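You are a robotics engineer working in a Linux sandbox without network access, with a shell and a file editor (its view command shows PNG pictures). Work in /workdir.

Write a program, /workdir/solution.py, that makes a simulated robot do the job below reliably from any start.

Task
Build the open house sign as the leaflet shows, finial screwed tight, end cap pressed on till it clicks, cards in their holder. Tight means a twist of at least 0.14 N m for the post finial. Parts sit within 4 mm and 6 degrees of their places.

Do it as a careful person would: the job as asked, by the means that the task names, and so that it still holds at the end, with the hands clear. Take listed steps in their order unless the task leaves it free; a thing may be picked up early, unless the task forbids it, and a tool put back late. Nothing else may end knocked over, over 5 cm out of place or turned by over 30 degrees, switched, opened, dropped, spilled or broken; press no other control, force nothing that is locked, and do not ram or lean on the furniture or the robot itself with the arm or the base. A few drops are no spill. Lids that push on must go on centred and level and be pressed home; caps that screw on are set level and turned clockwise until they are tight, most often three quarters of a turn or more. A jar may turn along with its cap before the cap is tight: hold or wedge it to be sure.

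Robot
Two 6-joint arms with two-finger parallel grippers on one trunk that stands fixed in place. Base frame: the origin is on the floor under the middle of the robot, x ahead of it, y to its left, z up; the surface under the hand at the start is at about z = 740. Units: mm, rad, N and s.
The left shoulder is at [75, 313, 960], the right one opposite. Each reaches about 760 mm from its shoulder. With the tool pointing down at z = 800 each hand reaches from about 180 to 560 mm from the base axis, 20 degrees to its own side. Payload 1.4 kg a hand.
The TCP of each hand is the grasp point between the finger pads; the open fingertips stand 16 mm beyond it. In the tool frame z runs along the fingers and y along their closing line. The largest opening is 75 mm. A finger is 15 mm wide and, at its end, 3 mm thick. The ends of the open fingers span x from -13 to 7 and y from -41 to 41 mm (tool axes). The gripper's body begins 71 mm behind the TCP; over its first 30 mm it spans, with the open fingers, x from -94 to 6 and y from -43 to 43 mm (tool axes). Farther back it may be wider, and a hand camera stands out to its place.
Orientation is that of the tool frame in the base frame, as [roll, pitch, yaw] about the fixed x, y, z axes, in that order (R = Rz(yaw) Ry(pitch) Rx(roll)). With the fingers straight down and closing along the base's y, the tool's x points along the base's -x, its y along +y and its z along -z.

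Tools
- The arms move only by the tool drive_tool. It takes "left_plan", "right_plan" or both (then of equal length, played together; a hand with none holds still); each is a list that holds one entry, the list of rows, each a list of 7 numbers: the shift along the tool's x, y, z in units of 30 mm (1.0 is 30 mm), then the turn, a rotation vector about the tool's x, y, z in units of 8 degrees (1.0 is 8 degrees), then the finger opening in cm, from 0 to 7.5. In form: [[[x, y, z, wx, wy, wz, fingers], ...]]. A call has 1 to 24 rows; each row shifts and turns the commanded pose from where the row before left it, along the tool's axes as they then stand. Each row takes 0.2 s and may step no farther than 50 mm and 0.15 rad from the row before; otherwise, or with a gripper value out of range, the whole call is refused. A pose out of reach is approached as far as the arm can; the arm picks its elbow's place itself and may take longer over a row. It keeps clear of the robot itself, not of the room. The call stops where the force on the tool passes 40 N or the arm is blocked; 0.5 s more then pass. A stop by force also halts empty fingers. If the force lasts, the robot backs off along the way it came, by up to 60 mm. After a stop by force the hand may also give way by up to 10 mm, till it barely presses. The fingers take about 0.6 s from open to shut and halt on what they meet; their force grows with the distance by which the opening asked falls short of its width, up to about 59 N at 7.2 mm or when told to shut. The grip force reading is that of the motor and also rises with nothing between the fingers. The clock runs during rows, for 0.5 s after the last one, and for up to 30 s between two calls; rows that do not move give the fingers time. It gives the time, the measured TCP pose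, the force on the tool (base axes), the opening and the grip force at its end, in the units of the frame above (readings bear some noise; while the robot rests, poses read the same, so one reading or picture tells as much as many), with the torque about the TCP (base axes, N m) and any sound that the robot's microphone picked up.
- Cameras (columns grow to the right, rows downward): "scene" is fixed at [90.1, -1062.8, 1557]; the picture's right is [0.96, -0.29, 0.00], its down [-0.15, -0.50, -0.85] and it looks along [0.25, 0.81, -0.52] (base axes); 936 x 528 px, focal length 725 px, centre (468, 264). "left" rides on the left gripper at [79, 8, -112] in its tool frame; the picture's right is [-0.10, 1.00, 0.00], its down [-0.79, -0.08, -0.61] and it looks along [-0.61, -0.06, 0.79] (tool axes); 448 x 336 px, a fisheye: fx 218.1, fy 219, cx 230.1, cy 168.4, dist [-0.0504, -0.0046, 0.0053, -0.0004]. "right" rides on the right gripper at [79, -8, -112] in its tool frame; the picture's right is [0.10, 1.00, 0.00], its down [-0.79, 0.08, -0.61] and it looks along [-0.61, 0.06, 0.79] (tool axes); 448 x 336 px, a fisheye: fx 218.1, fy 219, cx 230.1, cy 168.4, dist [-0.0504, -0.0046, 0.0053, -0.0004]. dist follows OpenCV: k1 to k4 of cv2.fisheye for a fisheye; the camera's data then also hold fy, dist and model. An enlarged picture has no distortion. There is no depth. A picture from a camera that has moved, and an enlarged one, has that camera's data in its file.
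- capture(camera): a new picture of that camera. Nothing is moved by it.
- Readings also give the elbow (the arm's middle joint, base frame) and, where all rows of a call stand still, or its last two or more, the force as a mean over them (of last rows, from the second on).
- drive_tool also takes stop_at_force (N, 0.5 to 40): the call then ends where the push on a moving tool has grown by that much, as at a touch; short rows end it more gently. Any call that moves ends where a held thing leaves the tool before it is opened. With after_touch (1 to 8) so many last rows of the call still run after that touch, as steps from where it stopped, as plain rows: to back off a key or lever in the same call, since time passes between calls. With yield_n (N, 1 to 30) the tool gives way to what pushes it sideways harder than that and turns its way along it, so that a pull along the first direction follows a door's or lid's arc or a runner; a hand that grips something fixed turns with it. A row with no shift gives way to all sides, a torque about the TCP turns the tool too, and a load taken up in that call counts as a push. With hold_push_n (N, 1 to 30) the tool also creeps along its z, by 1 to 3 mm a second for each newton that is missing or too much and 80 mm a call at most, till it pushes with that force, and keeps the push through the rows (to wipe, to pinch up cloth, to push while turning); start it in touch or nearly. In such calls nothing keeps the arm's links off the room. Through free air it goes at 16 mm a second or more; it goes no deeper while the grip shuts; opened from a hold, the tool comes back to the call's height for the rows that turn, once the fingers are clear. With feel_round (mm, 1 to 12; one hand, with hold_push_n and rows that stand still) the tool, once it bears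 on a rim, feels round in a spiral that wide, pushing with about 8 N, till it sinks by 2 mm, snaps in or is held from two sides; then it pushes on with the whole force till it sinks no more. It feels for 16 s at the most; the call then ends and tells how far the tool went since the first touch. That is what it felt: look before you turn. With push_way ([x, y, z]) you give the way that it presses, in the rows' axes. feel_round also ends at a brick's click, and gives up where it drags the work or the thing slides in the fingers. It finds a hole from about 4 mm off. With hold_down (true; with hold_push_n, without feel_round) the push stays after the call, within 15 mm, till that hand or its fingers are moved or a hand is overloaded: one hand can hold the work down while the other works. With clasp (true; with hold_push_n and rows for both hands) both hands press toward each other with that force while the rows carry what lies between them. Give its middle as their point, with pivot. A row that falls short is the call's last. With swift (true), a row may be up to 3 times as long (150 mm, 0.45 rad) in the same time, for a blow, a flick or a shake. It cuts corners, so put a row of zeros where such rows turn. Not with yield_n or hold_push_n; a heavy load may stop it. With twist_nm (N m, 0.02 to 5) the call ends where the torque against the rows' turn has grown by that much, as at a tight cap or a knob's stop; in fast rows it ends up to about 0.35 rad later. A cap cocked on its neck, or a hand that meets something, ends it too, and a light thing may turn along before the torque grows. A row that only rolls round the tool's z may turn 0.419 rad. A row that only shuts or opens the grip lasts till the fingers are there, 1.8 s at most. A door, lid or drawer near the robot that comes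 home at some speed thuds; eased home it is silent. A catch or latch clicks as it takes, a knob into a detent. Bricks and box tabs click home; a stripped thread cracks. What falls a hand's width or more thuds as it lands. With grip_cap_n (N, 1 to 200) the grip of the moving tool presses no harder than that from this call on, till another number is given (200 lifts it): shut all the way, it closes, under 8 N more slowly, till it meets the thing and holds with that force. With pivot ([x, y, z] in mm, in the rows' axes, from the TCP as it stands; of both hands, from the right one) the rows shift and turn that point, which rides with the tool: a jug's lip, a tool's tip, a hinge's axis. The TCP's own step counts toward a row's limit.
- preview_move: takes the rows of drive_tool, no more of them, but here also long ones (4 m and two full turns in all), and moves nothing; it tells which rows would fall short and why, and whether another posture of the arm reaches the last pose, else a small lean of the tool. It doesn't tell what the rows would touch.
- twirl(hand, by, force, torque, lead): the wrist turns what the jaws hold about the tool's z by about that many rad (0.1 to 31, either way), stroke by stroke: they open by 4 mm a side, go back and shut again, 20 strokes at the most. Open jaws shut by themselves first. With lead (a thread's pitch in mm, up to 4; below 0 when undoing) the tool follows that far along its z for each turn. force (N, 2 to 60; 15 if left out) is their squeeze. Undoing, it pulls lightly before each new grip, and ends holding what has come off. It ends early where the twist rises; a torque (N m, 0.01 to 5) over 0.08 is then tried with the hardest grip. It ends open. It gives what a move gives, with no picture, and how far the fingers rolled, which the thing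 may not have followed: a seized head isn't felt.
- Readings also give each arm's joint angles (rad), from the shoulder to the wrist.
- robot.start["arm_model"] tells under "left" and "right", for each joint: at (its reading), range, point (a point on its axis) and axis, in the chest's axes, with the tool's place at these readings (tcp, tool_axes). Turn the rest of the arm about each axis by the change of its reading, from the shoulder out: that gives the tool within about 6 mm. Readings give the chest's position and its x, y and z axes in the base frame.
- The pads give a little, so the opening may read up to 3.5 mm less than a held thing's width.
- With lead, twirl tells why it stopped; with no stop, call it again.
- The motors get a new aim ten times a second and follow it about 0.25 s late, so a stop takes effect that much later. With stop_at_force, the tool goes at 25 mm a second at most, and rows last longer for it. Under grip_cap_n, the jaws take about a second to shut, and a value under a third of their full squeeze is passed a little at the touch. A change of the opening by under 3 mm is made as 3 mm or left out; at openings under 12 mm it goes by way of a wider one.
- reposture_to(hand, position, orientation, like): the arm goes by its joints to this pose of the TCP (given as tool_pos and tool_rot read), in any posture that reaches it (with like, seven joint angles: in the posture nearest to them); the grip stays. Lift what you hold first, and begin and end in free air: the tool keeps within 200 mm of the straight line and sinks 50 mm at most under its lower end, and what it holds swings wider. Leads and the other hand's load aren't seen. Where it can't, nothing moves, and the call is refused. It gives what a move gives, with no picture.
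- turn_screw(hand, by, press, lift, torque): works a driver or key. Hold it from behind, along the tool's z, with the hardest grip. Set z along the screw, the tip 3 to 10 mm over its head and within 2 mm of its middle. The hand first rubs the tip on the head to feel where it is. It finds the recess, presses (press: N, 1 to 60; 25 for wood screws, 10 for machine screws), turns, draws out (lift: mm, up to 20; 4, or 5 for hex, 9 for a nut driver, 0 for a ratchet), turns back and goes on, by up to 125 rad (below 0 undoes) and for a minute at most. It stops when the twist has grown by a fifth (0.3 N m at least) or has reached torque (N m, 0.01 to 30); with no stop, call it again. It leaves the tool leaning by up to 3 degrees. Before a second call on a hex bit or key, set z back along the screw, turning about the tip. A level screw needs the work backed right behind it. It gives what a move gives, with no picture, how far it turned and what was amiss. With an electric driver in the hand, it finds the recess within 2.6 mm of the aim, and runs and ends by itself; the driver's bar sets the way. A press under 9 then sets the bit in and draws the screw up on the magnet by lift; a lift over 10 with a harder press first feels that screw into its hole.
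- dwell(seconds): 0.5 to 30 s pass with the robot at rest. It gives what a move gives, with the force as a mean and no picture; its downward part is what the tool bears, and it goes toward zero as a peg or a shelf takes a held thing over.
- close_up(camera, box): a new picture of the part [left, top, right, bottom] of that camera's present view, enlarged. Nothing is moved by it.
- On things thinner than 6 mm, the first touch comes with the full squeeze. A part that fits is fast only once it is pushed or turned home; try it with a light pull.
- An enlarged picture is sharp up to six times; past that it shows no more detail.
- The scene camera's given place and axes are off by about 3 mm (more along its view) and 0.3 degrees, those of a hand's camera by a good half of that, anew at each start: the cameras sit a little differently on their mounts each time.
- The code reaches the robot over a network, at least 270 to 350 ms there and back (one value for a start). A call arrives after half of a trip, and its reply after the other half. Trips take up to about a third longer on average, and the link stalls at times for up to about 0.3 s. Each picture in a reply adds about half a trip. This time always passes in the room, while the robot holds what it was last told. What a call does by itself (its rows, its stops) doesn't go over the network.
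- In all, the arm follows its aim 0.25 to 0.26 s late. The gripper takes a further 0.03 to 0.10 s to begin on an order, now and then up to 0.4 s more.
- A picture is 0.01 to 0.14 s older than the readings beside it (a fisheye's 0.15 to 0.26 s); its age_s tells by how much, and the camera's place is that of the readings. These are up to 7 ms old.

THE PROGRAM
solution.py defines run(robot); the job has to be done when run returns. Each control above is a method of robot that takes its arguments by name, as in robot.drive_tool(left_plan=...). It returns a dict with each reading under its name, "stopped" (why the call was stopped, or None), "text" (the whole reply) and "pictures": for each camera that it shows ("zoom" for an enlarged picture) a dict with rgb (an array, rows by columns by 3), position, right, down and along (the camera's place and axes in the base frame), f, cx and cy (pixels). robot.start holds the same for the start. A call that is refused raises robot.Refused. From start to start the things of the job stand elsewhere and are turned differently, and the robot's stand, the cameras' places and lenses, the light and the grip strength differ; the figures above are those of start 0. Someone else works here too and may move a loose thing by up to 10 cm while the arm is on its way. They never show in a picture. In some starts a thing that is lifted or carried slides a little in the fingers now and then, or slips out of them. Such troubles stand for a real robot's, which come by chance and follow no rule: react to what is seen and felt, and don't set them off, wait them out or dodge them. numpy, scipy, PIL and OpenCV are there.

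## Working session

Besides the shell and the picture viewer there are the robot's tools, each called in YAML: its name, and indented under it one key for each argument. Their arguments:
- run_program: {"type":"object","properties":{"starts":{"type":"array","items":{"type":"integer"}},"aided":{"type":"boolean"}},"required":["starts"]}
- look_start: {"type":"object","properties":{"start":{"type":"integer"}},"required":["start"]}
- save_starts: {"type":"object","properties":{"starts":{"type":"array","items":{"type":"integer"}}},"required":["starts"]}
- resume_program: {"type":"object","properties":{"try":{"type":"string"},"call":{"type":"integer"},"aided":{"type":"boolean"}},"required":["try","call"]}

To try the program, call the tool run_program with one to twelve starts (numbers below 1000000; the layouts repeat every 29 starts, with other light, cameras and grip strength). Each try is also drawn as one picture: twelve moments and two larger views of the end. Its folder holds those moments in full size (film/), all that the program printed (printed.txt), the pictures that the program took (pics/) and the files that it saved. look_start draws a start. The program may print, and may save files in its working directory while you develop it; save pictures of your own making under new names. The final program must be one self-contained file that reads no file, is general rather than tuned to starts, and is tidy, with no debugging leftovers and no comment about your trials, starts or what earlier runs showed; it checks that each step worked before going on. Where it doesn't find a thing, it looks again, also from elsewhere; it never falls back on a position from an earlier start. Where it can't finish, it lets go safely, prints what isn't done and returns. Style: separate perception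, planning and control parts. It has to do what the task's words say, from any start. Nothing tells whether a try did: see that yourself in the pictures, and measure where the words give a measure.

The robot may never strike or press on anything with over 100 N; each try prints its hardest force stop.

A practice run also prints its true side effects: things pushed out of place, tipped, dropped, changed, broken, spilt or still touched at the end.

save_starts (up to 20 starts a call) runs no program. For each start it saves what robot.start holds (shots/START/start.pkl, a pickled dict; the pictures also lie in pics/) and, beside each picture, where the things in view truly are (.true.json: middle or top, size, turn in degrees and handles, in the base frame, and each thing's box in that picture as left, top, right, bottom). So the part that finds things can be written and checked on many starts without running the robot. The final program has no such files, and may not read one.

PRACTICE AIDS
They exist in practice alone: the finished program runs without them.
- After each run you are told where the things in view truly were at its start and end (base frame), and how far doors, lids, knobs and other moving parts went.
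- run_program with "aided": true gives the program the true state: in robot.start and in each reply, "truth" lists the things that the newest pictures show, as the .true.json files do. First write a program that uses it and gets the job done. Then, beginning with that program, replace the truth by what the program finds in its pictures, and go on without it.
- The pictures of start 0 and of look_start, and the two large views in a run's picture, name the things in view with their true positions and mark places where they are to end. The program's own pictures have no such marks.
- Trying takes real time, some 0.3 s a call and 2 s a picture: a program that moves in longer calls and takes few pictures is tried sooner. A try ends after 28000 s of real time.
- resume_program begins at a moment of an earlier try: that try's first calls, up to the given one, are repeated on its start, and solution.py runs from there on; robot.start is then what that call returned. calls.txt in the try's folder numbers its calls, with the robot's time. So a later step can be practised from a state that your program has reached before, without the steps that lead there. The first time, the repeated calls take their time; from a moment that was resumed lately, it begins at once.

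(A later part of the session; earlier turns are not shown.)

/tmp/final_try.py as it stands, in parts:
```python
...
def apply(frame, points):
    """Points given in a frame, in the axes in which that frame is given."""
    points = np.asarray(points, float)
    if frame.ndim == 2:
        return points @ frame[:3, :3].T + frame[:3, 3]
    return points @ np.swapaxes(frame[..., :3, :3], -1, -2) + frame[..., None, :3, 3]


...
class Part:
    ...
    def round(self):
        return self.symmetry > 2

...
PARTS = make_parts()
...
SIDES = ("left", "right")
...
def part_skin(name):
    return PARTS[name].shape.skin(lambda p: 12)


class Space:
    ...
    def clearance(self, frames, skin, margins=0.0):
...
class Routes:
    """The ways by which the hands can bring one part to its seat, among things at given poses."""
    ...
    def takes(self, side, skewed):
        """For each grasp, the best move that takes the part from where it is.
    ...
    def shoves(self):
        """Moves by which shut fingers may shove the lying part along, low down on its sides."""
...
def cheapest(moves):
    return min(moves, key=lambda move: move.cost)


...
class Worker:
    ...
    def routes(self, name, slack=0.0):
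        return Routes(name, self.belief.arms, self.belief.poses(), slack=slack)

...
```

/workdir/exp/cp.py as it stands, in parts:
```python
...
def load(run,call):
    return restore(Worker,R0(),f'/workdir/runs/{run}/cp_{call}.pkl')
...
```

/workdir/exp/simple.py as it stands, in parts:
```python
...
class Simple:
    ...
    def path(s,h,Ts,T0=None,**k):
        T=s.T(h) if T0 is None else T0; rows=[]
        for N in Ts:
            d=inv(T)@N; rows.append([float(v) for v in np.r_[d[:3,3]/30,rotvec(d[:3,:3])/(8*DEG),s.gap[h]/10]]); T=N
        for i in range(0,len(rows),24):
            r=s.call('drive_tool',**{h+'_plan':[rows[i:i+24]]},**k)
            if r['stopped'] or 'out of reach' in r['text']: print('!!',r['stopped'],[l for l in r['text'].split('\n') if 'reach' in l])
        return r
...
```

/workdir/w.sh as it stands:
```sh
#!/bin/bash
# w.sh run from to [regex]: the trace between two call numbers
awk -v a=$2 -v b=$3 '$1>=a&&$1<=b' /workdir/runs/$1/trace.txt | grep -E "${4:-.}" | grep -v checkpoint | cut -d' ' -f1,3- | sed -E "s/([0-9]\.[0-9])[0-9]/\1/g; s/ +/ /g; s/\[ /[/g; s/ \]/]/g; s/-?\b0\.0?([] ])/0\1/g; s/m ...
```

```bash
cd /workdir && W=150 H=45 ./w.sh 050_start71 1142 1157; echo; W=150 H=60 ./w.sh 050_start71 1399 1460 "steer|LAG|MOVE|TROUBLE"; cat src/20_kin.py | sed -n 1,161p
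```

```text
1142 #400 base+++++++ n1485 f67 w58 0.2mm 0.1deg
1142 #401 arm n228 f66 w53 0.8mm 0.4deg
1142 #402 panel n330 f58 w45 0.9mm 0.4deg
1142 #403 rider n197 f76 w50 0.6mm 0.3deg
1142 SIGN {arm: 0.5/2.9 panel: -0.1/1.0 rider: -0.2/0.3} true po+1.1 ar+0.2 pa-1.2 ri-0.5z929
1142 MOVE holder take right 21.0 
1146 #404 base+++++++ n157 f53 w36 0.5mm 0.3deg
1146 #405 holder n153 f57 w49 1.2mm 0.2deg
1147 LAG [6.8 1.9 0 0.8 -0.4 0.1] [0.2 1.2 -0.7 0.7 -0.7 1.2] [-7.4 -1.1 1.3]
1147 steer -30.0 [-5.7 -1.7 -7.1] [-0.6 0.4 0.1]
1148 steer -30.0 [-1.7 -1.0 -3.4] [-0.5 0.4 0.1]
1149 LAG [8.4 3.0 1.3 0.8 -0.9 0.1] [0.1 1.2 -0.8 0.8 -0.7 1.2] [-7.8 -1.8 1.2]
1149 steer -16 [-3.8 -1.3 -2.8] [-0.6 1.0 0]
1150 LAG [7.3 2.5 0.5 0.5 -0.6 0.1] [0.1 1.3 -0.9 0.8 -0.7 1.1] [-4.8 -0.1 0.6]
1150 steer -6 [-2.5 -0.4 -1.3] [-0.1 0.6 0]
1152 #406 base+++++++ n58 f43 w35 1.1mm 0.2deg
1152 #407 holder n142 f57 w42 1.0mm 0.3deg
1153 LAG [10.4 3.3 0.7 0.7 -0.9 0] [0.1 1.3 -0.9 0.8 -0.7 1.1] [-3.6 -0.2 1.5]
1153 steer 0 [-5.5 -1.3 -1.0] [-0.4 1.2 0.2]
1154 LAG [7.3 1.9 2.3 0.7 -0.6 -0.1] [0.1 1.3 -0.9 0.8 -0.7 1.1] [-7.9 -1.5 1.8]
1154 steer 0 [0.2 0.6 -2.1] [-0.2 0.3 0.3]
1155 LAG [8.2 2.9 3.4 0.7 -0.8 0] [0.1 1.3 -0.9 0.8 -0.7 1.1] [-0.6 -0.8 -0.4]
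1155 steer 0 [-1.1 -0.8 -2.6] [-0.3 0.6 0.2]
1156 TROUBLE something holds the right hand off its way
1156 WHERE take come_up home_in steer_to

1399 MOVE cards take right 26.1 
1401 LAG [10.5 2.6 7.2 0.9 -1.5 -0.2] [0.5 1.1 -0.5 0.1 -0.2 0.1] [0.0 0.6 2.6]
1401 LAG [10.5 2.6 7.2 0.9 -1.5 -0.2] [0.5 1.1 -0.5 0.1 -0.2 0.1] [0.0 0.6 2.6]
1404 LAG [7.4 1.0 4.8 0.3 -0.7 -0.2] [0.5 1.1 -0.5 0.1 -0.2 0.1] [-7.6 -4.1 1.6]
1404 steer -30.0 [-8.5 -1.6 -13.2] [-0.5 1.2 0.3]
1405 LAG [7.1 1.0 5.8 0.4 -0.7 -0.2] [0.5 1.1 -0.6 0.1 -0.2 0.1] [-7.1 -4.2 2.5]
1405 steer -30.0 [-3.1 -0.5 -6.3] [-0.2 0.5 0.1]
1406 LAG [8.0 2.5 5.6 0.5 -0.8 -0.1] [0.5 1.2 -0.7 0.2 -0.2 0.1] [-7.4 -3.9 0.9]
1406 steer -16 [-2.4 -2. -2.9] [-0.2 0.6 -0.1]
1407 TROUBLE something holds the right hand off its way
1407 WHERE take come_up steer_to
1408 LAG [10.5 5.0 11.8 1.2 -1.8 -0.2] [0.5 1.1 -0.5 0.1 -0.2 0.1] [6.4 3.7 -1.9]
1408 LAG [10.5 5.0 11.8 1.2 -1.8 -0.2] [0.5 1.1 -0.5 0.1 -0.2 0.1] [6.4 3.7 -1.9]
1415 LAG [5.9 2.3 3.0 0 -0.3 0.4] [1.0 0.5 -0.3 1.1 -0.5 -1.8] [-2.6 -4.3 -1.4]
1415 LAG [5.9 2.3 3.0 0 -0.3 0.4] [1.0 0.5 -0.3 1.1 -0.5 -1.8] [-2.6 -4.3 -1.4]
1422 MOVE cards take right 26.2 
1423 LAG [10.5 8.2 8.5 2.5 -1.6 -0.8] [0.5 1.1 -0.5 0.1 -0.2 0.1] [-5.3 -4.1 1.5]
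1423 LAG [10.5 8.2 8.5 2.5 -1.6 -0.8] [0.5 1.1 -0.5 0.1 -0.2 0.1] [-5.3 -4.1 1.5]
1426 LAG [7.3 4.8 6.0 1.0 -0.8 -0.3] [0.5 1.1 -0.5 0.1 -0.2 0.1] [0.4 -0.2 0.5]
1426 steer -30.0 [-7.1 -8.3 -14.4] [-1.3 1.3 0.2]
1427 LAG [7.5 5. 6.7 1.2 -0.8 -0.6] [0.5 1.1 -0.6 0.1 -0.2 0.1] [-5.9 -3.2 0]
1427 steer -30.0 [-2.4 -4.6 -6.5] [-0.7 0.4 0.2]
1428 TROUBLE something holds the right hand off its way
1428 WHERE take come_up home_in steer_to
1429 LAG [10.3 6.0 12.5 1.7 -1.8 -0.7] [0.5 1.1 -0.5 0.1 -0.2 0.1] [2.9 1.2 -1.7]
1429 LAG [10.3 6.0 12.5 1.7 -1.8 -0.7] [0.5 1.1 -0.5 0.1 -0.2 0.1] [2.9 1.2 -1.7]
1436 LAG [7.3 2.3 4.0 0.6 -0.6 0.2] [1.0 0.5 -0.3 1.1 -0.5 -1.8] [-3.1 -4.9 -1.8]
1436 LAG [7.3 2.3 4.0 0.6 -0.6 0.2] [1.0 0.5 -0.3 1.1 -0.5 -1.8] [-3.1 -4.9 -1.8]
1443 MOVE cards take right 27.2 
1444 LAG [9.5 7.1 9.1 2.2 -1.5 -0.8] [0.5 1.1 -0.5 0.1 -0.2 0.1] [-6.4 -4.0 1.5]
1444 LAG [9.5 7.1 9.1 2.2 -1.5 -0.8] [0.5 1.1 -0.5 0.1 -0.2 0.1] [-6.4 -4.0 1.5]
1447 LAG [6.2 3.8 5.7 0.6 -0.4 -0.2] [0.5 1.1 -0.5 0.1 -0.2 0.1] [-7.8 -4.8 0.5]
1447 steer -30.0 [-5.2 -8.6 -14.0] [-0.9 0.9 0]
1448 LAG [5.6 3.7 5.1 0.8 -0.5 -0.4] [0.5 1.1 -0.6 0.1 -0.2 0.1] [-6.1 -3.3 0.5]
1448 steer -30.0 [-1.7 -2.8 -5.1] [-0.5 0.4 0.2]
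1449 LAG [7.3 4.8 6.2 0.9 -0.7 -0.2] [0.5 1.2 -0.7 0.2 -0.2 0.1] [0.2 0.1 1.0]
1449 steer -16 [-2.7 -2.4 -3.6] [-0.6 0.6 0]
1450 TROUBLE something holds the right hand off its way
1450 WHERE take come_up steer_to
1451 LAG [9.8 5.9 10.4 1.5 -1.8 -0.4] [0.5 1.1 -0.5 0.1 -0.2 0.1] [5.8 3.6 -1.9]
1451 LAG [9.8 5.9 10.4 1.5 -1.8 -0.4] [0.5 1.1 -0.5 0.1 -0.2 0.1] [5.8 3.6 -1.9]
1458 LAG [4.4 0.2 5.5 0.3 -0.4 0.2] [1.0 0.5 -0.3 1.1 -0.5 -1.8] [-2.5 -4.8 -1.9]
1458 LAG [4.4 0.2 5.5 0.3 -0.4 0.2] [1.0 0.5 -0.3 1.1 -0.5 -1.8] [-2.5 -4.8 -1.9]
# ======================================================================================
# Models: the robot
# ======================================================================================

SIDES = ("left", "right")
OTHER = dict(zip(SIDES, SIDES[::-1]))
WIDEST = 75.0
FINGERTIP = 16.0
CAMERA_SPOT = (79, 0, -112)


def boxes(*ends):
    shape = Shape()
    for low, high in ends:
        shape.solid(corners(low, high), ANY)
    return shape


def make_finger(side):
    """A finger of the shut gripper, in the tool's frame."""
    def cut(z, x_low, x_high, y_low, y_high):
        return [(x, side * y, z) for x in (x_low, x_high) for y in (y_low, y_high)]

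    cuts = [cut(FINGERTIP, -5, 6, 0, 3), cut(-8, -28, 6.5, 0, 6.5), cut(-44, -70, 7, 0, 20), cut(-55, -96, 7, 0, 25),
            cut(-74, -96, 8, 0, 26)]
    finger = Shape()
    for near, far in zip(cuts, cuts[1:]):
        finger.solid(np.array(near + far, float), BLACK)
    return finger


FINGERS = {side: make_finger(side) for side in (-1, 1)}
PALM = boxes(((-94, -48, -92), (11, 48, -68)), ((-74, -30, -200), (-14, 30, -90)))
CAMERA_BOOM = boxes(((-14, -12, -135), (80, 12, -118)), ((76, -21, -138), (104, 21, -106)))
LIMBS = {
    1: boxes(((-42, -45, -60), (42, 45, 305))),
    2: boxes(((-40, -45, -40), (60, 45, 90)), ((40, -35, 28), (278, 35, 92))),
    3: boxes(((-32, -42, -32), (45, 42, 70)), ((36, -42, -25), (112, 42, 100))),
}
STAND = (boxes(((-140, -490, 0), (170, 490, 860)), ((-140, -490, 860), (130, 490, 900)),
               ((-110, -55, 900), (60, 55, 1500)), ((-110, -90, 1500), (220, 90, 1900))), pose())


def axis_turns(axis, angles):
    i, j = (axis + 1) % 3, (axis + 2) % 3
    out = np.zeros(np.shape(angles) + (3, 3))
    out[..., axis, axis] = 1
    out[..., i, i] = out[..., j, j] = np.cos(angles)
    out[..., j, i] = np.sin(angles)
    out[..., i, j] = -out[..., j, i]
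    return out


def hand_bodies(tool, gap, boom=True):
    fingers = [(finger, tool @ pose(side * gap / 2 * Y)) for side, finger in FINGERS.items()]
    return fingers + [(PALM, tool)] + [(CAMERA_BOOM, tool)] * boom


class Kinematics:
    """One arm. Its six angles are zero with the upper arm upright and the tool pointing ahead.

    flaws says how the arm differs from its drawing: the offsets of the six joints, the twist of
    its foot, and how far joints 2 to 5 sag for each N m. With no flaws it is the arm as read.
    """

    AXES = (2, 1, 1, 1, 2, 0)
    LINKS = np.array([[0, 0, 0], [20, 0, 0], [0, 0, 264], [245, 0, 60], [74, 0, 0], [0, 0, 0]], float)
    TOOL = pose((166.3, 0, -44), rot(Y * np.pi / 2))
    WEIGHTS = ((1, 14.4, (0, 0, 132)), (2, 9.6, (122, 0, 54)), (3, 4.6, (58, 0, 54)), (4, 3.9, (0, 0, 0)),
               (5, 5.4, (75, 0, 0)))
    STIFFNESS = np.array([400, 400, 400, 17, 17, 17]) * 1000  # N mm for each rad
    READ_ZERO = np.array([0, 0, np.pi / 2, 0, np.pi / 2, 0])
    READ_INDEX = [0, 1, 3, 4, 5, 6]
    LEAST_FOLD = 0.2

    def __init__(self, side, start):
        model = start["arm_model"][side]
        mirror = -1 if side == "left" else 1
        self.origin = np.array(start["chest position"]) + np.array(model["point"][0]) * (1, 1, 0)
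        self.signs = np.array([mirror, 1, 1, 1, -mirror, mirror])
        ends = self.angles(np.transpose(model["range"]))
        self.low, self.high = ends.min(0), ends.max(0)
        self.straight = -np.arctan2(self.LINKS[3, 0], self.LINKS[3, 2])
        self.low[2] = self.straight + self.LEAST_FOLD
        self.flaws = np.zeros(16)
        self.shunned = []  # postures in which the present step has gone wrong

    def angles(self, readings):
        return (np.array(readings)[..., self.READ_INDEX] - self.READ_ZERO) * self.signs

    def foot(self):
        return pose(self.origin) @ screw(self.flaws[6:12])

    def chain(self, angles):
        frame, out = self.foot(), []
        for j, axis in enumerate(self.AXES):
            frame = frame @ pose(self.LINKS[j], axis_turns(axis, angles[..., j]))
            out.append(frame)
        return out + [frame @ self.TOOL]

    def loads(self, q):
        """The torques (N m) that the arm's weight puts on its joints."""
        frames, torques = self.chain(q), np.zeros(q.shape)
        for link, weight, at in self.WEIGHTS:
            centre = (frames[link] @ pose(at))[..., :3, 3]
            for j in range(1, min(link, 4) + 1):
                lever, axis = centre - frames[j][..., :3, 3], frames[j][..., :3, self.AXES[j]]
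                torques[..., j] += weight / 1000 * (lever[..., 0] * axis[..., 1] - lever[..., 1] * axis[..., 0])
        return torques

    def play(self, q):
        """How far the joints truly are from their readings."""
        return self.flaws[:6] + self.loads(q) * np.r_[0, self.flaws[12:], 0] if self.flaws.any() else 0.0

    def frames(self, q):
        """The frames of the six links and of the tool."""
        q = np.asarray(q, float)
        return self.chain(q + self.play(q))

    def tool(self, q):
        return self.frames(q)[-1]

    def bodies(self, q, gap, boom=True):
        frames = self.frames(q)
        return [(shape, frames[link]) for link, shape in LIMBS.items()] + hand_bodies(frames[-1], gap, boom)

    def jacobian(self, q, point=None):
        """The tool's twist (shift of a point or the TCP, then turn) for a unit turn of each joint."""
        frames = self.frames(q)
        point = frames[-1][..., :3, 3] if point is None else point
        return np.stack([np.concatenate([np.cross(f[..., :3, a], point - f[..., :3, 3]), f[..., :3, a]], -1)
                         for f, a in zip(frames, self.AXES)], -1)

    def compliance(self, q, point):
        """How far a point that moves with the tool gives way for each newton."""
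        levers = self.jacobian(q, point)[..., :3, :]
        return levers / self.STIFFNESS @ np.swapaxes(levers, -1, -2)

    def solve(self, tool):
        """Joint angles for tool poses, and the room left to the nearest limit (below 0: out of reach)."""
        wrist = inv(self.foot()) @ tool @ inv(self.TOOL)
        at = wrist[..., :3, 3]
        yaw = np.arctan2(at[..., 1], at[..., 0])
        axes = axis_turns(2, -yaw) @ wrist[..., :3, :3]
        pitch = np.arctan2(-axes[..., 2, 0], axes[..., 0, 0])
        bend = np.arcsin(np.clip(axes[..., 1, 0], -1, 1))
        roll = np.arctan2(-axes[..., 1, 2], axes[..., 1, 1])
        out = np.hypot(at[..., 0], at[..., 1]) - self.LINKS[1, 0] - self.LINKS[4, 0] * np.cos(pitch)
        up = at[..., 2] + self.LINKS[4, 0] * np.sin(pitch)
        upper, fore = self.LINKS[2, 2], norm(self.LINKS[3])
        cosine = (out ** 2 + up ** 2 - upper ** 2 - fore ** 2) / (2 * upper * fore)
        fold = np.arccos(np.clip(cosine, -1, np.cos(0.8 * self.LEAST_FOLD)))
        shoulder = np.arctan2(out, up) - np.arctan2(fore * np.sin(fold), upper + fore * np.cos(fold))
        elbow = fold + self.straight
        angles = np.stack([yaw, shoulder, elbow, wrap(pitch - shoulder - elbow), bend, roll], -1)
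        q = angles - self.play(angles - self.play(angles))
        below = q - self.low
        below[..., 2] = np.cos(self.LEAST_FOLD) - cosine
        return q, np.minimum(below, self.high - q).min(-1)
```

```bash
cd /workdir && cat src/55_grasp.py
```

```text
# ======================================================================================
# Planning: grasps, and the way of a part from where it lies to its seat
# ======================================================================================

APPROACH = 40.0   # the hand comes up to a grasp, and leaves it, along its fingers from this far
LIFT = 25.0       # a part is lifted off, and set down from, this high
STANDOFF = 15.0   # a part is lined up this far before its first touch
RUN_UP = 8.0      # and a shoving fingertip this far
OPEN_TO_TAKE, OPEN_TO_LEAVE = 14.0, 9.0


@dataclass
class Grasps:
    """Tool poses in a part's frame, each with the part's width between the fingers and a cost."""

    tools: np.ndarray
    widths: np.ndarray
    costs: np.ndarray

    def __getitem__(self, which):
        which = np.atleast_1d(which)
        return Grasps(self.tools[which], self.widths[which], self.costs[which])

    def __len__(self):
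        return len(self.tools)

    def repeated(self, turns):
        return Grasps((turns[:, None] @ self.tools).reshape(-1, 4, 4), np.tile(self.widths, len(turns)),
                      np.tile(self.costs, len(turns)))

    def choice(self, more_costs, count):
        """Indices of up to so many cheap and unlike grasps."""
        costs, chosen = self.costs + more_costs, []
        while len(chosen) < count and np.isfinite(costs).any():
            chosen.append(costs.argmin())
            unlike = (self.tools - self.tools[chosen[-1]]) / (0.4, 0.4, 0.4, 25)
            costs = costs + 2 * np.exp(-(unlike ** 2).sum((1, 2)))
            costs[chosen[-1]] = np.inf
        return np.array(chosen, int)


@dataclass
class Move:
    """What is to be done next for a part: 'take', 'shove', 'sidestep', 'place', 'hand over' or 'set down'."""

    kind: str
    cost: float
    part: np.ndarray = None  # the part's pose; of a sidestep, the base's
    side: str = None         # the hand that takes it
    grasp: Grasps = None
    gap: float = None
    tool: np.ndarray = None  # of a shove: the tool's pose at the first touch, and its step from there
    step: np.ndarray = None


@functools.cache
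def grasps_of(name):
    part, rows = PARTS[name], []
    space = Space([(part.shape, pose())])
    for middle, line, width, cost in part.pinches:
        across = np.cross(line, Y if line[0] else X)
        for side, depth in itertools.product((1, -1), (0, 5, 9)):
            along = rot(np.arange(0, 360, 10)[:, None] * DEG * line) @ across
            axes = np.stack(np.broadcast_arrays(np.cross(side * line, along), side * line, along), -1)
            tools = pose(middle - depth * along, axes)
            rows += [(tool, width, cost + (depth / 8) ** 2 + 3 * np.exp(-clear))
                     for tool, clear in zip(tools, space.of_hand(tools, width + OPEN_TO_TAKE)) if clear > 0]
    return Grasps(*map(np.array, zip(*rows)))


def reach_cost(room):
    return np.where(room > 0, 6 * np.exp(-np.abs(room) / 0.1), np.inf)


def sweep_costs(arm, space, widths, stations, slack=0.0):
    """The costs of passing stations, each (array of tool poses, opening beyond the width); inf if barred."""
    shape = stations[0][0].shape[:-2]
    widths = np.broadcast_to(widths, shape).ravel()
    alive, room, clear, last = np.arange(len(widths)), np.inf, AMPLE, None
    for tools, extra in stations:
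        tools = tools.reshape(-1, 4, 4)[alive]
        q, room_here = arm.solve(tools)
        room = np.minimum(room, room_here) * (1 if last is None else np.abs(q - last).max(1) < 1.2)
        clear = np.where(room > 0, clear, -1.0)
        for width in np.unique(widths[alive]):
            which = (clear > 0) & (widths[alive] == width)
            clear[which] = np.minimum(clear[which], space.of_hand(tools[which], min(width + extra, WIDEST)) + slack)
        clear[clear > 0] = np.minimum(clear[clear > 0], space.of_limbs(arm.frames(q[clear > 0])) + slack)
        alive, room, last, clear = (values[clear > 0] for values in (alive, room, q, clear))
    costs = np.full(len(widths), np.inf)
    swaying = np.min([space.of_hand(tools.reshape(-1, 4, 4)[alive], 20, 0.17) for tools, _ in stations[::3]], 0)
    costs[alive] = reach_cost(room) + 4 * np.exp(-clear / 2) + 0.25 * np.maximum(-swaying, 0)
    if arm.shunned:
        q = arm.solve(stations[0][0].reshape(-1, 4, 4)[alive])[0]
        costs[alive] += 3 * np.exp(-(norm(q[:, None] - arm.shunned) / 0.45) ** 2).sum(1) ** 2
    return costs.reshape(shape)


def strain_costs(arm, tools, way):
    """Grows with the levers at which a push along a way acts on the soft wrist joints."""
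    frames = arm.frames(arm.solve(tools)[0])
    levers = [dot(np.cross((tools - frames[j])[..., :3, 3], way), frames[j][..., :3, arm.AXES[j]]) for j in (3, 4, 5)]
    return norm(np.stack(levers, -1)) / 20


def wedge_costs(arm, tools, point, way):
    """Grows with the sideways force that the arm's bending makes of a drag at a point; it may jam a sliding part."""
    force = np.linalg.inv(arm.compliance(arm.solve(tools)[0], point) + 0.15 * np.eye(3)) @ way
    return 6 * (norm(np.cross(force, way)) / (force @ way)) ** 2


def plan_hold(name, arms, scenes, more_costs, slack=0.0):
    """The grasp of a part on the sign that suits all scenes (poses of things); more_costs rates grasps for an arm."""
    grasps, moves = grasps_of(name).repeated(PARTS[name].turns[:None if PARTS[name].round else 1]), [Move("take", np.inf)]
    for side, arm in arms.items():
        costs = more_costs(arm, grasps)
        for poses in scenes:
            stations = [(poses[name] @ grasps.tools @ pose(-step * Z), OPEN_TO_TAKE) for step in (0, APPROACH / 2, APPROACH)]
            costs = costs + sweep_costs(arm, Space(surroundings(poses, name)), grasps.widths, stations, slack)
        k = costs.argmin()
        moves.append(Move("take", costs[k], scenes[0][name], side, grasps[k], grasps.widths[k] + OPEN_TO_TAKE))
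    return cheapest(moves)


def plan_brace(arms, poses, point, way):
    """The grasp of the post that best takes up a push."""
    def strain(arm, grasps):
        tools = poses["post"] @ grasps.tools
        return strain_costs(arm, tools, way) + norm(np.cross(tools[:, :3, 3] - point, way)) / 12

    return plan_hold("post", arms, [poses], strain)


def plan_regrasp(name, arms, poses):
    """The grasp by which a part that is near its seat is best brought home."""
    def strain(arm, grasps):
        return grasps.costs + (name == "cap") * strain_costs(arm, poses[name] @ grasps.tools, way)

    host = poses[PARTS[name].host]
    way = host[:3, :3] @ PARTS[name].way
    home = shifted(poses[name], way * (way @ (host @ PARTS[name].seat - poses[name])[:3, 3]))
    return plan_hold(name, arms, [poses, {**poses, name: home}], strain, slack=1.5)


def plan_stroke(name, arms, poses):
    """The grasp from which a hand can turn an upright round part farthest clockwise, and that angle."""
    grasps, step, best = grasps_of(name), 10 * DEG, (Move("take", np.inf), 0.0)
    grasps = grasps[grasps.costs < 1.5]
    parts = poses[name] @ pose(axes=axis_turns(2, -step * np.arange(36)))
    tools = parts[:, None] @ grasps.tools
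    for side, arm in arms.items():
        stations = [(tools @ pose(-back * Z), OPEN_TO_TAKE) for back in (0, APPROACH)]
        costs, q = sweep_costs(arm, Space(surroundings(poses, name)), grasps.widths, stations), arm.solve(tools)[0]
        costs[np.abs(q - np.roll(q, 1, 0)).max(-1) > 0.4] = np.inf
        for count in range(1, 16):
            costs = np.maximum(costs, np.roll(costs, -1, 0))
            total = costs + 2 * grasps.costs + 40 / count
            at, k = np.unravel_index(total.argmin(), total.shape)
            if total[at, k] < best[0].cost:
                best = Move("take", total[at, k], parts[at], side, grasps[k], grasps.widths[k] + OPEN_TO_TAKE), count * step
    return best


class Routes:
    """The ways by which the hands can bring one part to its seat, among things at given poses."""

    CHANGE_COST = 6.0
    TRIED = 40

    def __init__(self, name, arms, poses, crowd=(), slack=0.0):
        """The part is not set down among the crowd; slack is taken off the usual margins."""
        self.name, self.part, self.arms, self.poses, self.slack = name, PARTS[name], arms, poses, slack
        self.space = Space(surroundings(poses, name))
        self.neighbours = Space([thing for thing in (*surroundings(poses, name), *crowd) if thing is not TABLE])
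        self.onward = functools.cache(self.onward)
        self.depots = functools.cache(self.depots)

    def inland(self, spots):
        """How far spots are from the table's open edges."""
        x, y, _ = apply(inv(self.poses["bench"]), spots).T
        return np.minimum(TABLE_FRONT + y, TABLE_END - np.abs(x))

    def taking(self, side, grasps, parts, slack=0.0):
        """The costs (poses by grasps) of taking the part from, or setting it down at, given poses."""
        tools = parts[..., None, :, :] @ grasps.tools
        stations = [(tools, OPEN_TO_TAKE), (tools @ pose(-APPROACH * Z), OPEN_TO_TAKE), (shifted(tools, LIFT * Z), 0)]
        return sweep_costs(self.arms[side], self.space, grasps.widths, stations, self.slack + slack)

    def takes(self, side, skewed):
        """For each grasp, the best move that takes the part from where it is.

        In a skewed grasp the fingers come askew, and the part turns into line as they shut. Only at a
        thin wall may they lean far.
        """
        grasps, at = grasps_of(self.name), self.poses[self.name]
        middle = apply(at, self.part.shape.middle)
        outward = np.cross(unit((middle - self.arms[side].origin) * (1, 1, 0)), Z)
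        in_rack = apply(at, self.part.shape.vertices)[:, 2].min() > TABLE_TOP + 2.5
        skews = [(0, 0)]
        if skewed and (in_rack or self.part.round):
            skews += [(0, 4)] if in_rack else [(0, 8), (0, 16)]
        elif skewed:
            skews = [*itertools.product((0, -15, 15, -30, 30, -42, 42), (0, 8))]
            skews += [(0, lean) for lean in range(20, 46, 3)] * (self.name == "holder")
        moves, whole = [Move("take", np.inf)] * len(grasps), Space(surroundings(self.poses))
        for yaw, lean in skews:
            parts = turned(turned(at, yaw * DEG * Z, middle), lean * DEG * outward, middle) @ self.part.turns
            tools = parts[:, None] @ grasps.tools
            pivot = (0, 0, lean / 4 if lean < 20 else 12, 1)
            tools[..., :3, 3] += (((at @ self.part.turns)[:, None] @ grasps.tools - tools) @ pivot)[..., :3]
            extra = OPEN_TO_TAKE + abs(yaw) + (lean if lean < 20 else 6)
            stations = [(tools, extra), (tools @ pose(-APPROACH * Z), extra), (shifted(tools, LIFT * Z), extra)]
            space = whole if yaw or lean >= 20 else self.space
            costs = sweep_costs(self.arms[side], space, grasps.widths, stations, self.slack) + abs(yaw) / 6 + lean / 3
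            costs[:, np.where(grasps.widths > 6, lean >= 20, yaw != 0 or lean == 8)] = np.inf
            for k, turn in enumerate(costs.argmin(0)):
                if costs[turn, k] < moves[k].cost:
                    moves[k] = Move("take", costs[turn, k], tools[turn, k] @ inv(grasps.tools[k]), side, grasps[k],
                                    min(grasps.widths[k] + extra, WIDEST))
        return moves

    def places(self, side, grasps, slack=0.0):
        host = self.poses[self.part.host]
        back = -host[:3, :3] @ self.part.way
        seats = host @ self.part.seat @ self.part.turns
        tools = shifted(seats, self.part.spare * back)[:, None] @ grasps.tools
        way_in = np.linspace(self.part.travel + STANDOFF - self.part.spare, 0, 2 + int(self.part.travel / 40))
        stations = [(shifted(tools, step * back), 0) for step in way_in]
        stations += [(tools @ pose(-step * Z), OPEN_TO_LEAVE) for step in (0, APPROACH / 3, APPROACH)]
        costs = sweep_costs(self.arms[side], self.space, grasps.widths, stations, self.slack + slack)
        nose, eyes = apply(seats[0], self.part.noses[0]), (tools @ (*CAMERA_SPOT, 1))[..., :3]
        if back[2] > 0.9:  # the hand's own camera should look down into the mouth
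            costs += 8 * np.maximum(0.35 - unit(eyes - nose)[..., 2], 0)
            costs += 6 * is_hidden(nose + (self.part.travel + 8) * back, eyes, surroundings(self.poses, self.name))
        if self.name == "cap":
            costs += strain_costs(self.arms[side], tools, back)
        if self.name == "panel":
            costs += wedge_costs(self.arms[side], tools, nose, back)
        return [Move("place", costs[turn, k], seats[turn]) for k, turn in enumerate(costs.argmin(0))]

    def hand_overs(self, side, grasps, changes):
        other = OTHER[side]
        takers = self.onward(other, changes)
        takers = takers[takers.choice(0, self.TRIED)]
        random = np.random.default_rng(0)
        parts = pose(random.uniform((330, -90, 900), (440, 90, 1080), (900, 3)),
                     Rotation.random(900, random).as_matrix()) @ pose(-self.part.shape.middle)
        parts = parts[self.space.clearance(parts, part_skin(self.name)) >= AMPLE]
        risks = 8 * np.exp(-self.inland(apply(parts, [self.part.shape.middle])[:, 0]) / 45)

        def meeting_costs(hand, held):
            tools = parts[:, None] @ held.tools
            stations = [(tools @ pose(-step * Z), 2 * OPEN_TO_TAKE) for step in (0, APPROACH)]
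            return sweep_costs(self.arms[hand], self.space, held.widths, stations, -15)

        giving, taking, moves = meeting_costs(side, grasps), meeting_costs(other, takers) + takers.costs, []
        for k, tool in enumerate(grasps.tools):
            giver = Space(hand_bodies(tool, grasps.widths[k]) + hand_bodies(tool, grasps.widths[k] + OPEN_TO_TAKE)[:2])
            clear = np.full(len(takers), AMPLE)
            for width, extra in itertools.product(np.unique(takers.widths), (0, OPEN_TO_TAKE)):
                which = takers.widths == width
                clear[which] = np.minimum(clear[which], giver.of_hand(takers.tools[which], min(width + extra, WIDEST)))
            costs = (giving[:, k] + risks)[:, None] + taking + np.where(clear > 2, 6 * np.exp(-np.abs(clear) / 5), np.inf)
            moves.append(self.first_free_meeting(side, grasps[k], takers, parts, costs, len(grasps) == 1))
        return moves

    def first_free_meeting(self, side, grasp, takers, parts, costs, at_hand):
        """The cheapest of the meetings (poses by takers) at which the two arms keep clear of each other.

        If the meeting is at hand, the taker's whole way to it is looked for.
        """
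        giver, taker = self.arms[side], self.arms[OTHER[side]]
        for at in np.argsort(costs.min(1, initial=np.inf))[:16 if at_hand else 6]:
            if not np.isfinite(costs[at]).any():
                break
            k = costs[at].argmin()
            bodies = giver.bodies(giver.solve(parts[at] @ grasp.tools[0])[0], grasp.widths[0])
            q = taker.solve(parts[at] @ takers.tools[k] @ pose(np.outer((0, -APPROACH), Z)))[0]
            if min(*Space(bodies).of_limbs(taker.frames(q)), *Space(bodies[:len(LIMBS)]).of_arm(taker, q, WIDEST)) > 12:
                things = bodies + surroundings({**self.poses, self.name: parts[at]})
                if not at_hand or find_path(taker, Space(things), WIDEST, None, PARKED[OTHER[side]], q[1], 2):
                    return Move("hand over", costs[at, k] + self.CHANGE_COST, parts[at], OTHER[side], takers[k],
                                min(takers.widths[k] + OPEN_TO_TAKE, WIDEST))
        return Move("hand over", np.inf)

    def free_poses(self, lying):
        """Slides and turns of a pose to the roomiest spots of the table, and the room there."""
        spots = np.array([(x, y, 0) for x in range(260, 570, 25) for y in range(-300, 301, 25)])
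        spots = spots[self.inland(spots) > 85]
        parts = pose(spots[:, None], rot(np.arange(0, 360, 20)[:, None] * DEG * Z)) @ lying
        clear = self.neighbours.clearance(parts.reshape(-1, 4, 4), part_skin(self.name), 20.0).reshape(parts.shape[:2])
        merit, chosen = np.median(clear, 1) - 0.06 * norm(spots - (340, 0, 0)), []
        for _ in range(6):
            chosen.append(merit.argmax())
            merit[norm(spots - spots[chosen[-1]]) < 70] = -np.inf
        return parts[chosen][clear[chosen] > 0], clear[chosen][clear[chosen] > 0]

    def forms(self, grasps, rest):
        """Those equal forms of grasps that keep the hand off the table at a resting part, and the grasp of each."""
        forms = grasps.repeated(self.part.turns[:1 if abs(rest[2, 2]) > 0.99 else None])
        free = np.flatnonzero(Space([TABLE]).of_hand(resting(self.name, rest) @ forms.tools, 40) > -self.slack - 2)
        return forms[free], free % len(grasps)

    def depots(self, way, changes):
        """Free poses on the table in one of the part's rests, each with the cost of getting from there to the seat."""
        rest = self.part.rests[way]
        parts, clear = self.free_poses(resting(self.name, rest))
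        costs = np.full(len(parts), np.inf)
        for side in SIDES:
            takers = self.forms(self.onward(side, changes), rest)[0]
            takers = takers[Space([TABLE]).of_hand(resting(self.name, rest) @ takers.tools, 40) > 0.5]
            takers = takers[takers.choice(0, self.TRIED)]
            costs = np.minimum(costs, (self.taking(side, takers, parts) + takers.costs).min(1, initial=np.inf))
        costs += self.part.steady[way] + 2 - 2 * clear / AMPLE
        return parts[np.isfinite(costs)], costs[np.isfinite(costs)]

    def set_downs_at(self, side, grasps, rest, parts, onward, slack):
        (forms, owners), moves = self.forms(grasps, rest), [Move("set down", np.inf)] * len(grasps)
        costs = self.taking(side, forms, parts, slack).T + onward + self.CHANGE_COST
        for tool, k, row in zip(forms.tools, owners, costs):
            if row.min(initial=np.inf) < moves[k].cost:
                moves[k] = Move("set down", row.min(), parts[row.argmin()] @ tool @ inv(grasps.tools[k]))
        return moves

    def set_downs(self, side, grasps, changes, slack=0.0):
        options = [self.set_downs_at(side, grasps, self.part.rests[way], *self.depots(way, changes), slack)
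                   for way in range(len(self.part.steady))]
        return [cheapest(moves) for moves in zip(*options)]

    def any_set_down(self, side, grasp):
        """A move that lays the part anywhere on the table, if need be with the fingers straight down."""
        for rest in (*self.part.rests[not self.part.steady:], INVERTED @ grasp.tools[0, :3, :3].T):
            move = self.set_downs_at(side, grasp, rest, self.free_poses(resting(self.name, rest))[0], 0, 2.0)[0]
            if np.isfinite(move.cost):
                break
        return move

    def from_hand(self, side, grasps, changes, slack=0.0):
        """For each grasp, the best next move, with at most so many changes of grasp to come."""
        options = [self.places(side, grasps, slack)]
        if changes and len(grasps) and not self.part.round:
            options.append(self.hand_overs(side, grasps, changes - 1))
        if changes and len(grasps) and self.part.steady:
            options.append(self.set_downs(side, grasps, changes - 1, slack))
        return [cheapest(moves) for moves in zip(*options)]

    def onward(self, side, changes):
        """The grasps from which a hand gets the part to its seat, with their whole costs."""
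        grasps = grasps_of(self.name)
        if changes:
            grasps = grasps[grasps.choice(0, 2 * self.TRIED)]
        costs = grasps.costs + [move.cost for move in self.from_hand(side, grasps, changes)]
        return Grasps(grasps.tools, grasps.widths, costs)[np.isfinite(costs)]

    def best_take(self, sequel, skewed, count=None):
        """The best move that takes the part up; sequel gives the moves that would follow grasps."""
        grasps, moves = grasps_of(self.name), [Move("take", np.inf)]
        for side in SIDES:
            takes = self.takes(side, skewed)
            costs = np.array([move.cost for move in takes])
            chosen = grasps.choice(costs, count) if count else np.flatnonzero(np.isfinite(costs))
            if len(chosen):
                moves += [replace(takes[k], cost=costs[k] + grasps.costs[k] + then.cost)
                          for k, then in zip(chosen, sequel(side, grasps[chosen]))]
        return cheapest(moves)

    def pushed(self, spot, step):
        """Where the part comes to lie when a fingertip shoves one spot of it by a step."""
        at, gyration = self.poses[self.name], 0.62 * self.part.shape.radius
        for k in range(10):
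            middle = apply(at, self.part.shape.middle)
            lever = np.cross(Z, spot + k * step / 10 - middle) / gyration
            slide = np.linalg.solve(np.eye(3) + np.outer(lever, lever), step / 10)
            at = shifted(turned(at, lever @ slide / gyration * Z, middle), slide)
        return at

    def shoves(self):
        """Moves by which shut fingers may shove the lying part along, low down on its sides."""
        at, whole = self.poses[self.name], Space(surroundings(self.poses))
        points = apply(at, self.part.shape.vertices)
        ahead = unit(min(at[:3, :3].T, key=lambda axis: abs(axis[2])) * (1, 1, 0))
        for quarter, share, length in itertools.product(range(4), (0.12, 0.5, 0.88), (20, 40)):
            way = rot(quarter * np.pi / 2 * Z) @ ahead
            axes = np.c_[way, np.cross(way, Z), -Z]
            low, high = (points @ axes).min(0), (points @ axes).max(0)
            spot = axes @ (low[0], low[1] + share * (high[1] - low[1]), high[2] - min(6, (high[2] - low[2]) / 2))
            leans = np.array([axes @ rot(yaw * DEG * Z) @ rot(lean * DEG * Y) @ rot(roll * DEG * Z) for yaw in range(-150, 181, 30)
                              for lean in (0, 20, 35, 50) for roll in (0, 90, -90)])
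            tips = corners((-5, -3, FINGERTIP), (6, 3, FINGERTIP)) @ np.swapaxes(leans, 1, 2) @ axes
            tools = pose(spot - np.c_[tips[..., 0].max(1), tips[..., 1].mean(1), tips[..., 2].max(1)] @ axes.T, leans)
            starts = shifted(tools, -RUN_UP * way)
            for side, arm in self.arms.items():
                costs = (sweep_costs(arm, whole, 0, [(starts, 0), (shifted(starts, APPROACH * Z), 0)])
                         + sweep_costs(arm, self.space, 0, [(starts, 0), (shifted(tools, length * way), 0)]))
                if np.isfinite(costs).any():
                    yield Move("shove", costs.min(), self.pushed(spot, length * way), side, tool=tools[costs.argmin()], step=length * way)

    def best_shove(self):
        """The shove after which the part is best taken."""
        moves = [Move("shove", np.inf)]
        for move in self.shoves():
            if self.neighbours.clearance(move.part[None], part_skin(self.name))[0] > 2:
                then = Routes(self.name, self.arms, {**self.poses, self.name: move.part})
                moves.append(replace(move, cost=move.cost / 3 + cheapest(then.takes(move.side, True)).cost))
        return cheapest(moves)

    def last_resort(self):
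        """A move after which a part can be taken that now can't."""
        return cheapest([self.best_shove(), plan_sidestep(self)])

    def first_move(self):
        best = Move("take", np.inf)
        for changes, skewed, enough in ((0, False, 7), (0, True, 10), (1, False, 15), (1, True, 22), (2, True, 0)):
            take = self.best_take(functools.partial(self.from_hand, changes=changes), skewed, changes and self.TRIED)
            best = cheapest([best, take])
            if best.cost < enough:
                break
        return best

    def next_move(self, side, grasp):
        best = Move("place", np.inf)
        for changes in range(3):
            best = cheapest([best, *self.from_hand(side, grasp, changes, slack=2.0)])
            if best.cost < 8 + 14 * changes:
                break
        return best


def cheapest(moves):
    return min(moves, key=lambda move: move.cost)


# ======================================================================================
# Planning: looking ahead to later steps
# ======================================================================================

STEPS = ("post", "arm", "peg", "panel", "cap", "rider", "finial", "holder", "cards")


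class Staging(Routes):
    """The ways to bring a part to a spot from which later routes lead on."""

    def __init__(self, later, poses):
        super().__init__(later.name, later.arms, poses, slack=later.slack)
        self.depots = later.depots

    def from_hand(self, side, grasps, changes, slack=0.0):
        return self.set_downs(side, grasps, changes // 2, slack)

    def first_move(self):
        return self.best_take(functools.partial(self.from_hand, changes=0), True, self.TRIED)

    def last_resort(self):
        return self.best_shove()


def foreseen(poses, base, name):
    """Where things will be when a part's turn comes, with the base at a given pose."""
    poses = {**poses, "base": base}
    for earlier in STEPS[:STEPS.index(name)]:
        poses[earlier] = poses[PARTS[earlier].host] @ PARTS[earlier].seat
    return poses


def in_way_of_base(poses, goal, riding=STEPS[:2]):
    """The things that the base would meet on its way to a goal, once some parts ride on it."""
    track = np.array([between(poses["base"], goal, share) for share in (0, 0.5, 1)])
    gaps = {name: Space([(PARTS[name].shape, at)]).clearance(track, part_skin("base")) for name, at in poses.items()}
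    return {name for name, gap in gaps.items() if gap.min() < min(10, gap[0] - 1)} - {"base", *riding}


def seat_costs(arms, poses, base):
    """The costs of reaching those seats that are hard to reach, with the base at a given pose."""
    fixtures = {name: at for name, at in poses.items() if not PARTS[name].host}
    routes = (Routes(name, arms, foreseen(fixtures, base, name)) for name in ("peg", "panel", "rider", "holder", "cards"))
    return np.array([min(each.onward(side, 0).costs.min(initial=40) for side in SIDES) for each in routes])


def is_handy(arms, poses):
    return seat_costs(arms, poses, poses["base"]).max() < 9.5


def plan_base(arms, poses):
    """A pose of the base, close to where it is, at which the hands reach all the later seats."""
    def option(pull, yaw):
        for aside in (0, -12, 12):
            goal = nudged(poses["base"], np.r_[-pull, aside, 0, 0, 0, yaw * DEG])
            met = in_way_of_base(poses, goal)
            if all(PARTS[name].host and name not in RACK_SLOTS for name in met):
                return goal, seat_costs(arms, poses, goal).sum() + 5 * len(met) + pull / 20 + abs(yaw) / 6
        return None, 200

    if is_handy(arms, poses):
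        return poses["base"]
    goals, costs = zip(*(option(pull, yaw) for pull in (0, 21, 42) for yaw in range(-18, 22, 3)))
    costs = ndimage.convolve1d(np.reshape(costs, (3, -1)), (0.2, 0.6, 0.2), mode="nearest")
    return goals[costs.argmin()] if costs.min() < min(seat_costs(arms, poses, poses["base"]).sum(), 120) else poses["base"]


def plan_sidestep(routes):
    """A slide of the base, for the time of one step, after which the sign no longer bars the routes of a part."""
    name, poses, options = routes.name, routes.poses, []
    riding = STEPS[:STEPS.index(name)]
    on_base = Space([(PARTS["base"].shape, poses["base"])]).clearance(shifted(poses[name], -8 * Z)[None], part_skin(name))[0] < -3
    for step in (*50 * circle(12), *85 * circle(12)) if riding and not on_base else ():
        goal = shifted(poses["base"], step)
        if routes.inland(goal[:3, 3]) > 160 and not in_way_of_base(poses, goal, riding):
            then = Routes(name, routes.arms, foreseen(poses, goal, name))
            options.append((min(cheapest(then.takes(side, True)).cost for side in SIDES) + 6 + norm(step) / 25, then))
    for cost, then in sorted(options, key=lambda option: option[0])[:4]:
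        if np.isfinite(cost) and np.isfinite(then.first_move().cost + plan_slide(then.arms, poses, then.poses["base"], riding).cost):
            return Move("sidestep", cost, then.poses["base"])
    return Move("sidestep", np.inf)


def plan_slide(arms, poses, goal, riding):
    """The grasp, low on the post, by which the base is best slid to a goal."""
    there = {**poses, **{name: goal @ inv(poses["base"]) @ poses[name] for name in ("base", *riding)}}
    return plan_hold("post", arms, [poses, there], lambda arm, grasps: grasps.tools[:, 2, 3] / 10)
```

```bash
cd /workdir && grep -n -E "TROUBLE|MOVE|NOWAY|FIND|checkpoint" runs/050_start53/trace.txt | sed -n '/cards take/,$p' | cut -c1-170 | head -20; sed -n '/"cards": Part/,+8p;/"holder": Part/,+6p' src/15_parts.py
```

```text
615:782 2091s MOVE cards take left 21.01  
628:797 2111s checkpoint cards take
629:797 2112s MOVE cards set down left 11.77  
631:799 2116s TROUBLE a move was stopped: stopped in row 7 (left hand): the held thing left the tool; the commanded pose is now the measured one
633:799 2116s checkpoint trouble
647:822 2155s FIND cards 0 0.87 off 4mm 90deg
649:822 2183s MOVE cards shove None inf 2.0 
650:822 2183s TROUBLE no way is found to bring the cards to its place
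652:822 2183s checkpoint trouble
665:839 2252s MOVE cards shove None inf 2.0 
666:839 2252s TROUBLE no way is found to bring the cards to its place
668:839 2252s checkpoint trouble
681:855 2314s MOVE cards shove None inf 2.0 
682:855 2314s TROUBLE no way is found to bring the cards to its place
684:855 2314s checkpoint trouble
697:871 2377s MOVE cards shove None inf 2.0 
698:871 2377s TROUBLE no way is found to bring the cards to its place
700:871 2377s checkpoint trouble
713:887 2436s MOVE cards shove None inf 2.0 
714:887 2436s TROUBLE no way is found to bring the cards to its place
        "holder": Part(holder, TAN, 2, (UPRIGHT, ON_SIDE, INVERTED),
                       [((x, 0, 16), Y, 26, abs(x) / 60) for x in (-36, -18, 0, 18, 36)]
                       + [((x, 0, 14), Z, 28, 1) for x in (-36, 0, 36)]
                       + [((x, y, 28), Y, 5.5, 12) for x in (-20, 20) for y in (-10.25, 10.25)],
                       "base", pose((-60, -39, 17)), -Z, 5, corner=(49, 13, 0), bite=2.5),
        "cards": Part(cards, WHITE, 2, (UPRIGHT, ON_SIDE),
        "cards": Part(cards, WHITE, 2, (UPRIGHT, ON_SIDE),
                      [((x, 0, 38), Y, 13, abs(x) / 60) for x in (-32, -16, 0, 16, 32)]
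                      [((x, 0, 38), Y, 13, abs(x) / 60) for x in (-32, -16, 0, 16, 32)]
                      + [((x, 0, 25.5), Z, 51, 6) for x in (-25, 25)],
                      "holder", pose((0, 0, 4)), -Z, 24, corner=(44.5, 6.5, 0)),
    }


PARTS = make_parts()
# How far each part may shift and turn in its seat, in its own axes.
```

View /workdir/runs/050_start53/film.png

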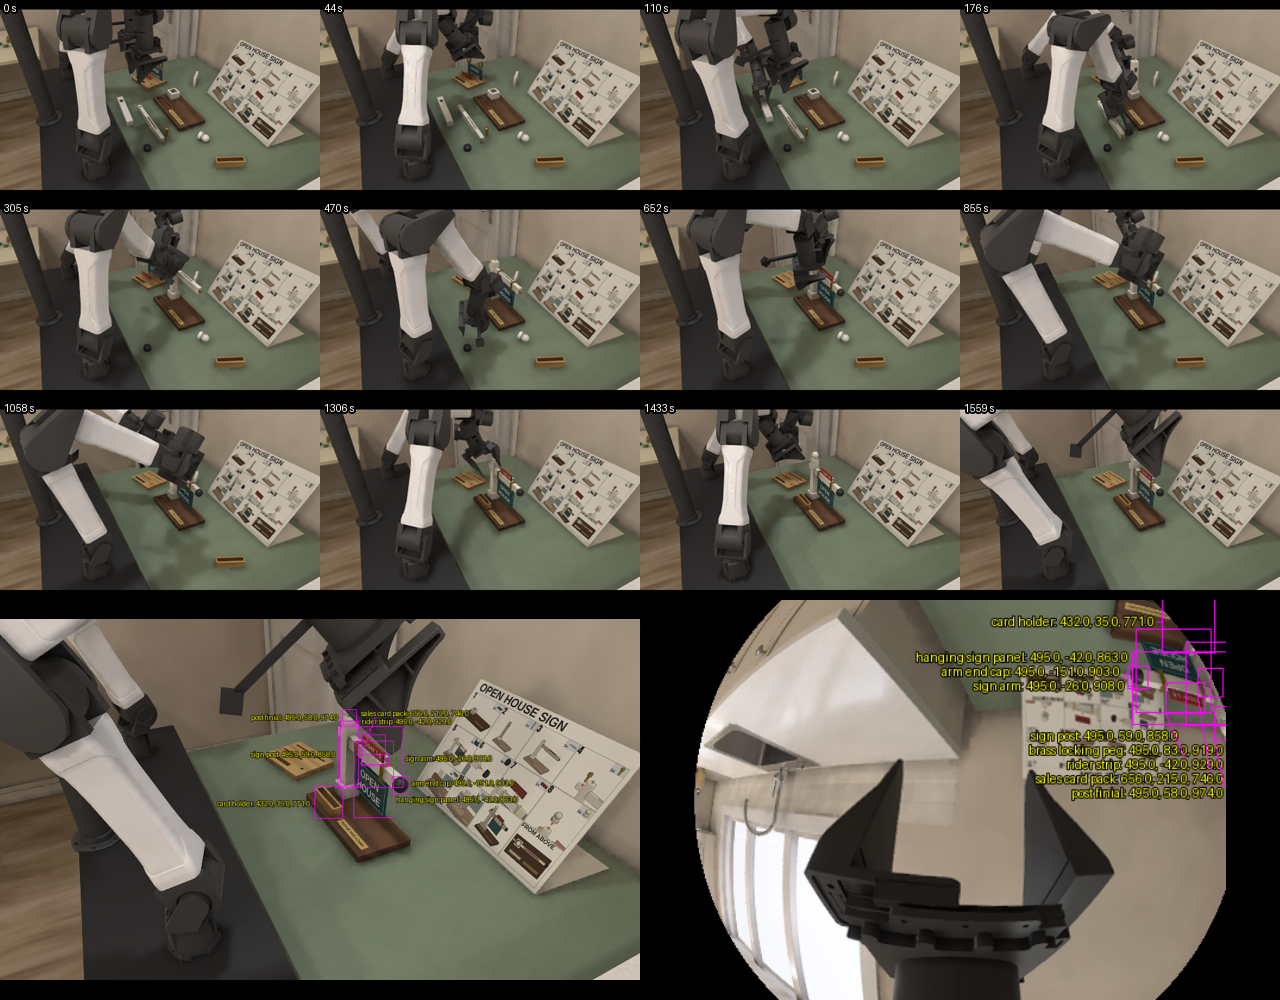

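```bash
cd /workdir && cat exp/cp.py | head -40; cat > exp/t90.py <<'EOF'
import sys; sys.path[:0]=['/workdir','/workdir/exp']
from cp import *
import time
w=load('050_start53/cp_822'); B=w.belief
print(B['cards'])
for sl in (0,2):
    R=w.routes('cards',sl)
    for side in SIDES:
        for sk in (False,True):
            t=R.takes(side,sk); c=np.array([m.cost for m in t]); print(sl,side,sk,np.isfinite(c).sum(),c.min())
    sh=list(R.shoves()); print(len(sh))
    for m in sh:
        then=Routes('cards',R.arms,{**R.poses,'cards':m.part})
        print(m.side,round(m.cost,1),m.step,apply(m.part,PARTS['cards'].shape.middle),np.degrees(np.arctan2(m.part[1,0],m.part[0,0])).round(),R.neighbours.clearance(m.part[None], part_skin('cards'))[0],cheapest(then.takes(m.side,True)).cost)
EOF
python3 exp/t90.py
```

```text
import sys,pickle,glob,re,os; sys.path.insert(0,'/workdir')
import solution as S
from solution import *
class R0:
    class Refused(Exception): pass
def load(run,call):
    return restore(Worker,R0(),f'/workdir/runs/{run}/cp_{call}.pkl')
import json
from PIL import Image
def pic(run,call):
    calls=[int(l.split()[0]) for l in open(f'/workdir/runs/{run}/calls.txt') if 'capture' in l or 'close_up' in l]
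    fs=sorted(glob.glob(f'/workdir/runs/{run}/pics/*.png'),key=lambda f:int(os.path.basename(f).split('_')[0]))
    f=fs[len(fs)-len(calls)+calls.index(call)]
    return {**json.load(open(f[:-3]+'json')),'rgb':np.array(Image.open(f).convert('RGB'))}
def show(B,views,names,out='/workdir/v/a.png',sc=.6):
    cv2.imwrite(out,cv2.resize(np.hstack([overlay(B,v,names) for v in views])[...,::-1],None,fx=sc,fy=sc,interpolation=cv2.INTER_AREA))
def views_at(w,run,call,cams):
    return [w.eyes.view_of(c,Picture(pic(run,call+k),np.median(w.eyes.tones[c],0))) for k,c in enumerate(cams)]
def last_views(w,run,call):
    kinds={int(l.split()[0]):l.split()[3] for l in open(f'/workdir/runs/{run}/calls.txt') if l.split()[0].isdigit()}
    out=[]
    while kinds[call] in('capture','close_up'):
        d=pic(run,call); c=min(('scene',*SIDES),key=lambda c:norm(w.belief[c+' camera'][:3,3]-d['position']))
        out.insert(0,w.eyes.view_of(c,Picture(d,np.median(w.eyes.tones[c],0)))); call-=1
    return out
def pose_arms(w,run,calls):
    """sets the joints from whole pictures: calls={side:call}"""
    st=S.DEV['start']
    for side,c in calls.items():
        arm=Kinematics(side,st); mount=inv(arm.tool(arm.angles(st[f'{side}_joint angles'])))@camera_pose(st['pictures'][side])
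        w.belief.q[side]=arm.solve(camera_pose(pic(run,c))@inv(mount))[0]; w.belief.gap[side]=75; w.belief.put(side,pose(),spread(1.5,.4),side+' arm')
    w.belief.follow_joints()
def case(run,n):
    w=load(run,min(int(f.split('_')[-1][:-4]) for f in glob.glob(f'/workdir/runs/{run}/cp_*')))
    name,b,vs=pickle.load(open(f'/workdir/runs/{run}/case_{n}.pkl','rb')); views=[]
    for s,f in b.pop('arms').items(): w.belief.arms[s].flaws=f
    vars(w.belief).update(b)
    for c,d in vs:
        p=Picture.__new__(Picture); vars(p).update(d,rgb=cv2.imdecode(d['rgb'],1).astype('f4')); views.append(w.eyes.view_of(c.split()[0],p))
    return w,name,viewsTraceback (most recent call last):
  File "/workdir/exp/t90.py", line 4, in <module>
    w=load('050_start53/cp_822'); B=w.belief
TypeError: load() missing 1 required positional argument: 'call'
```

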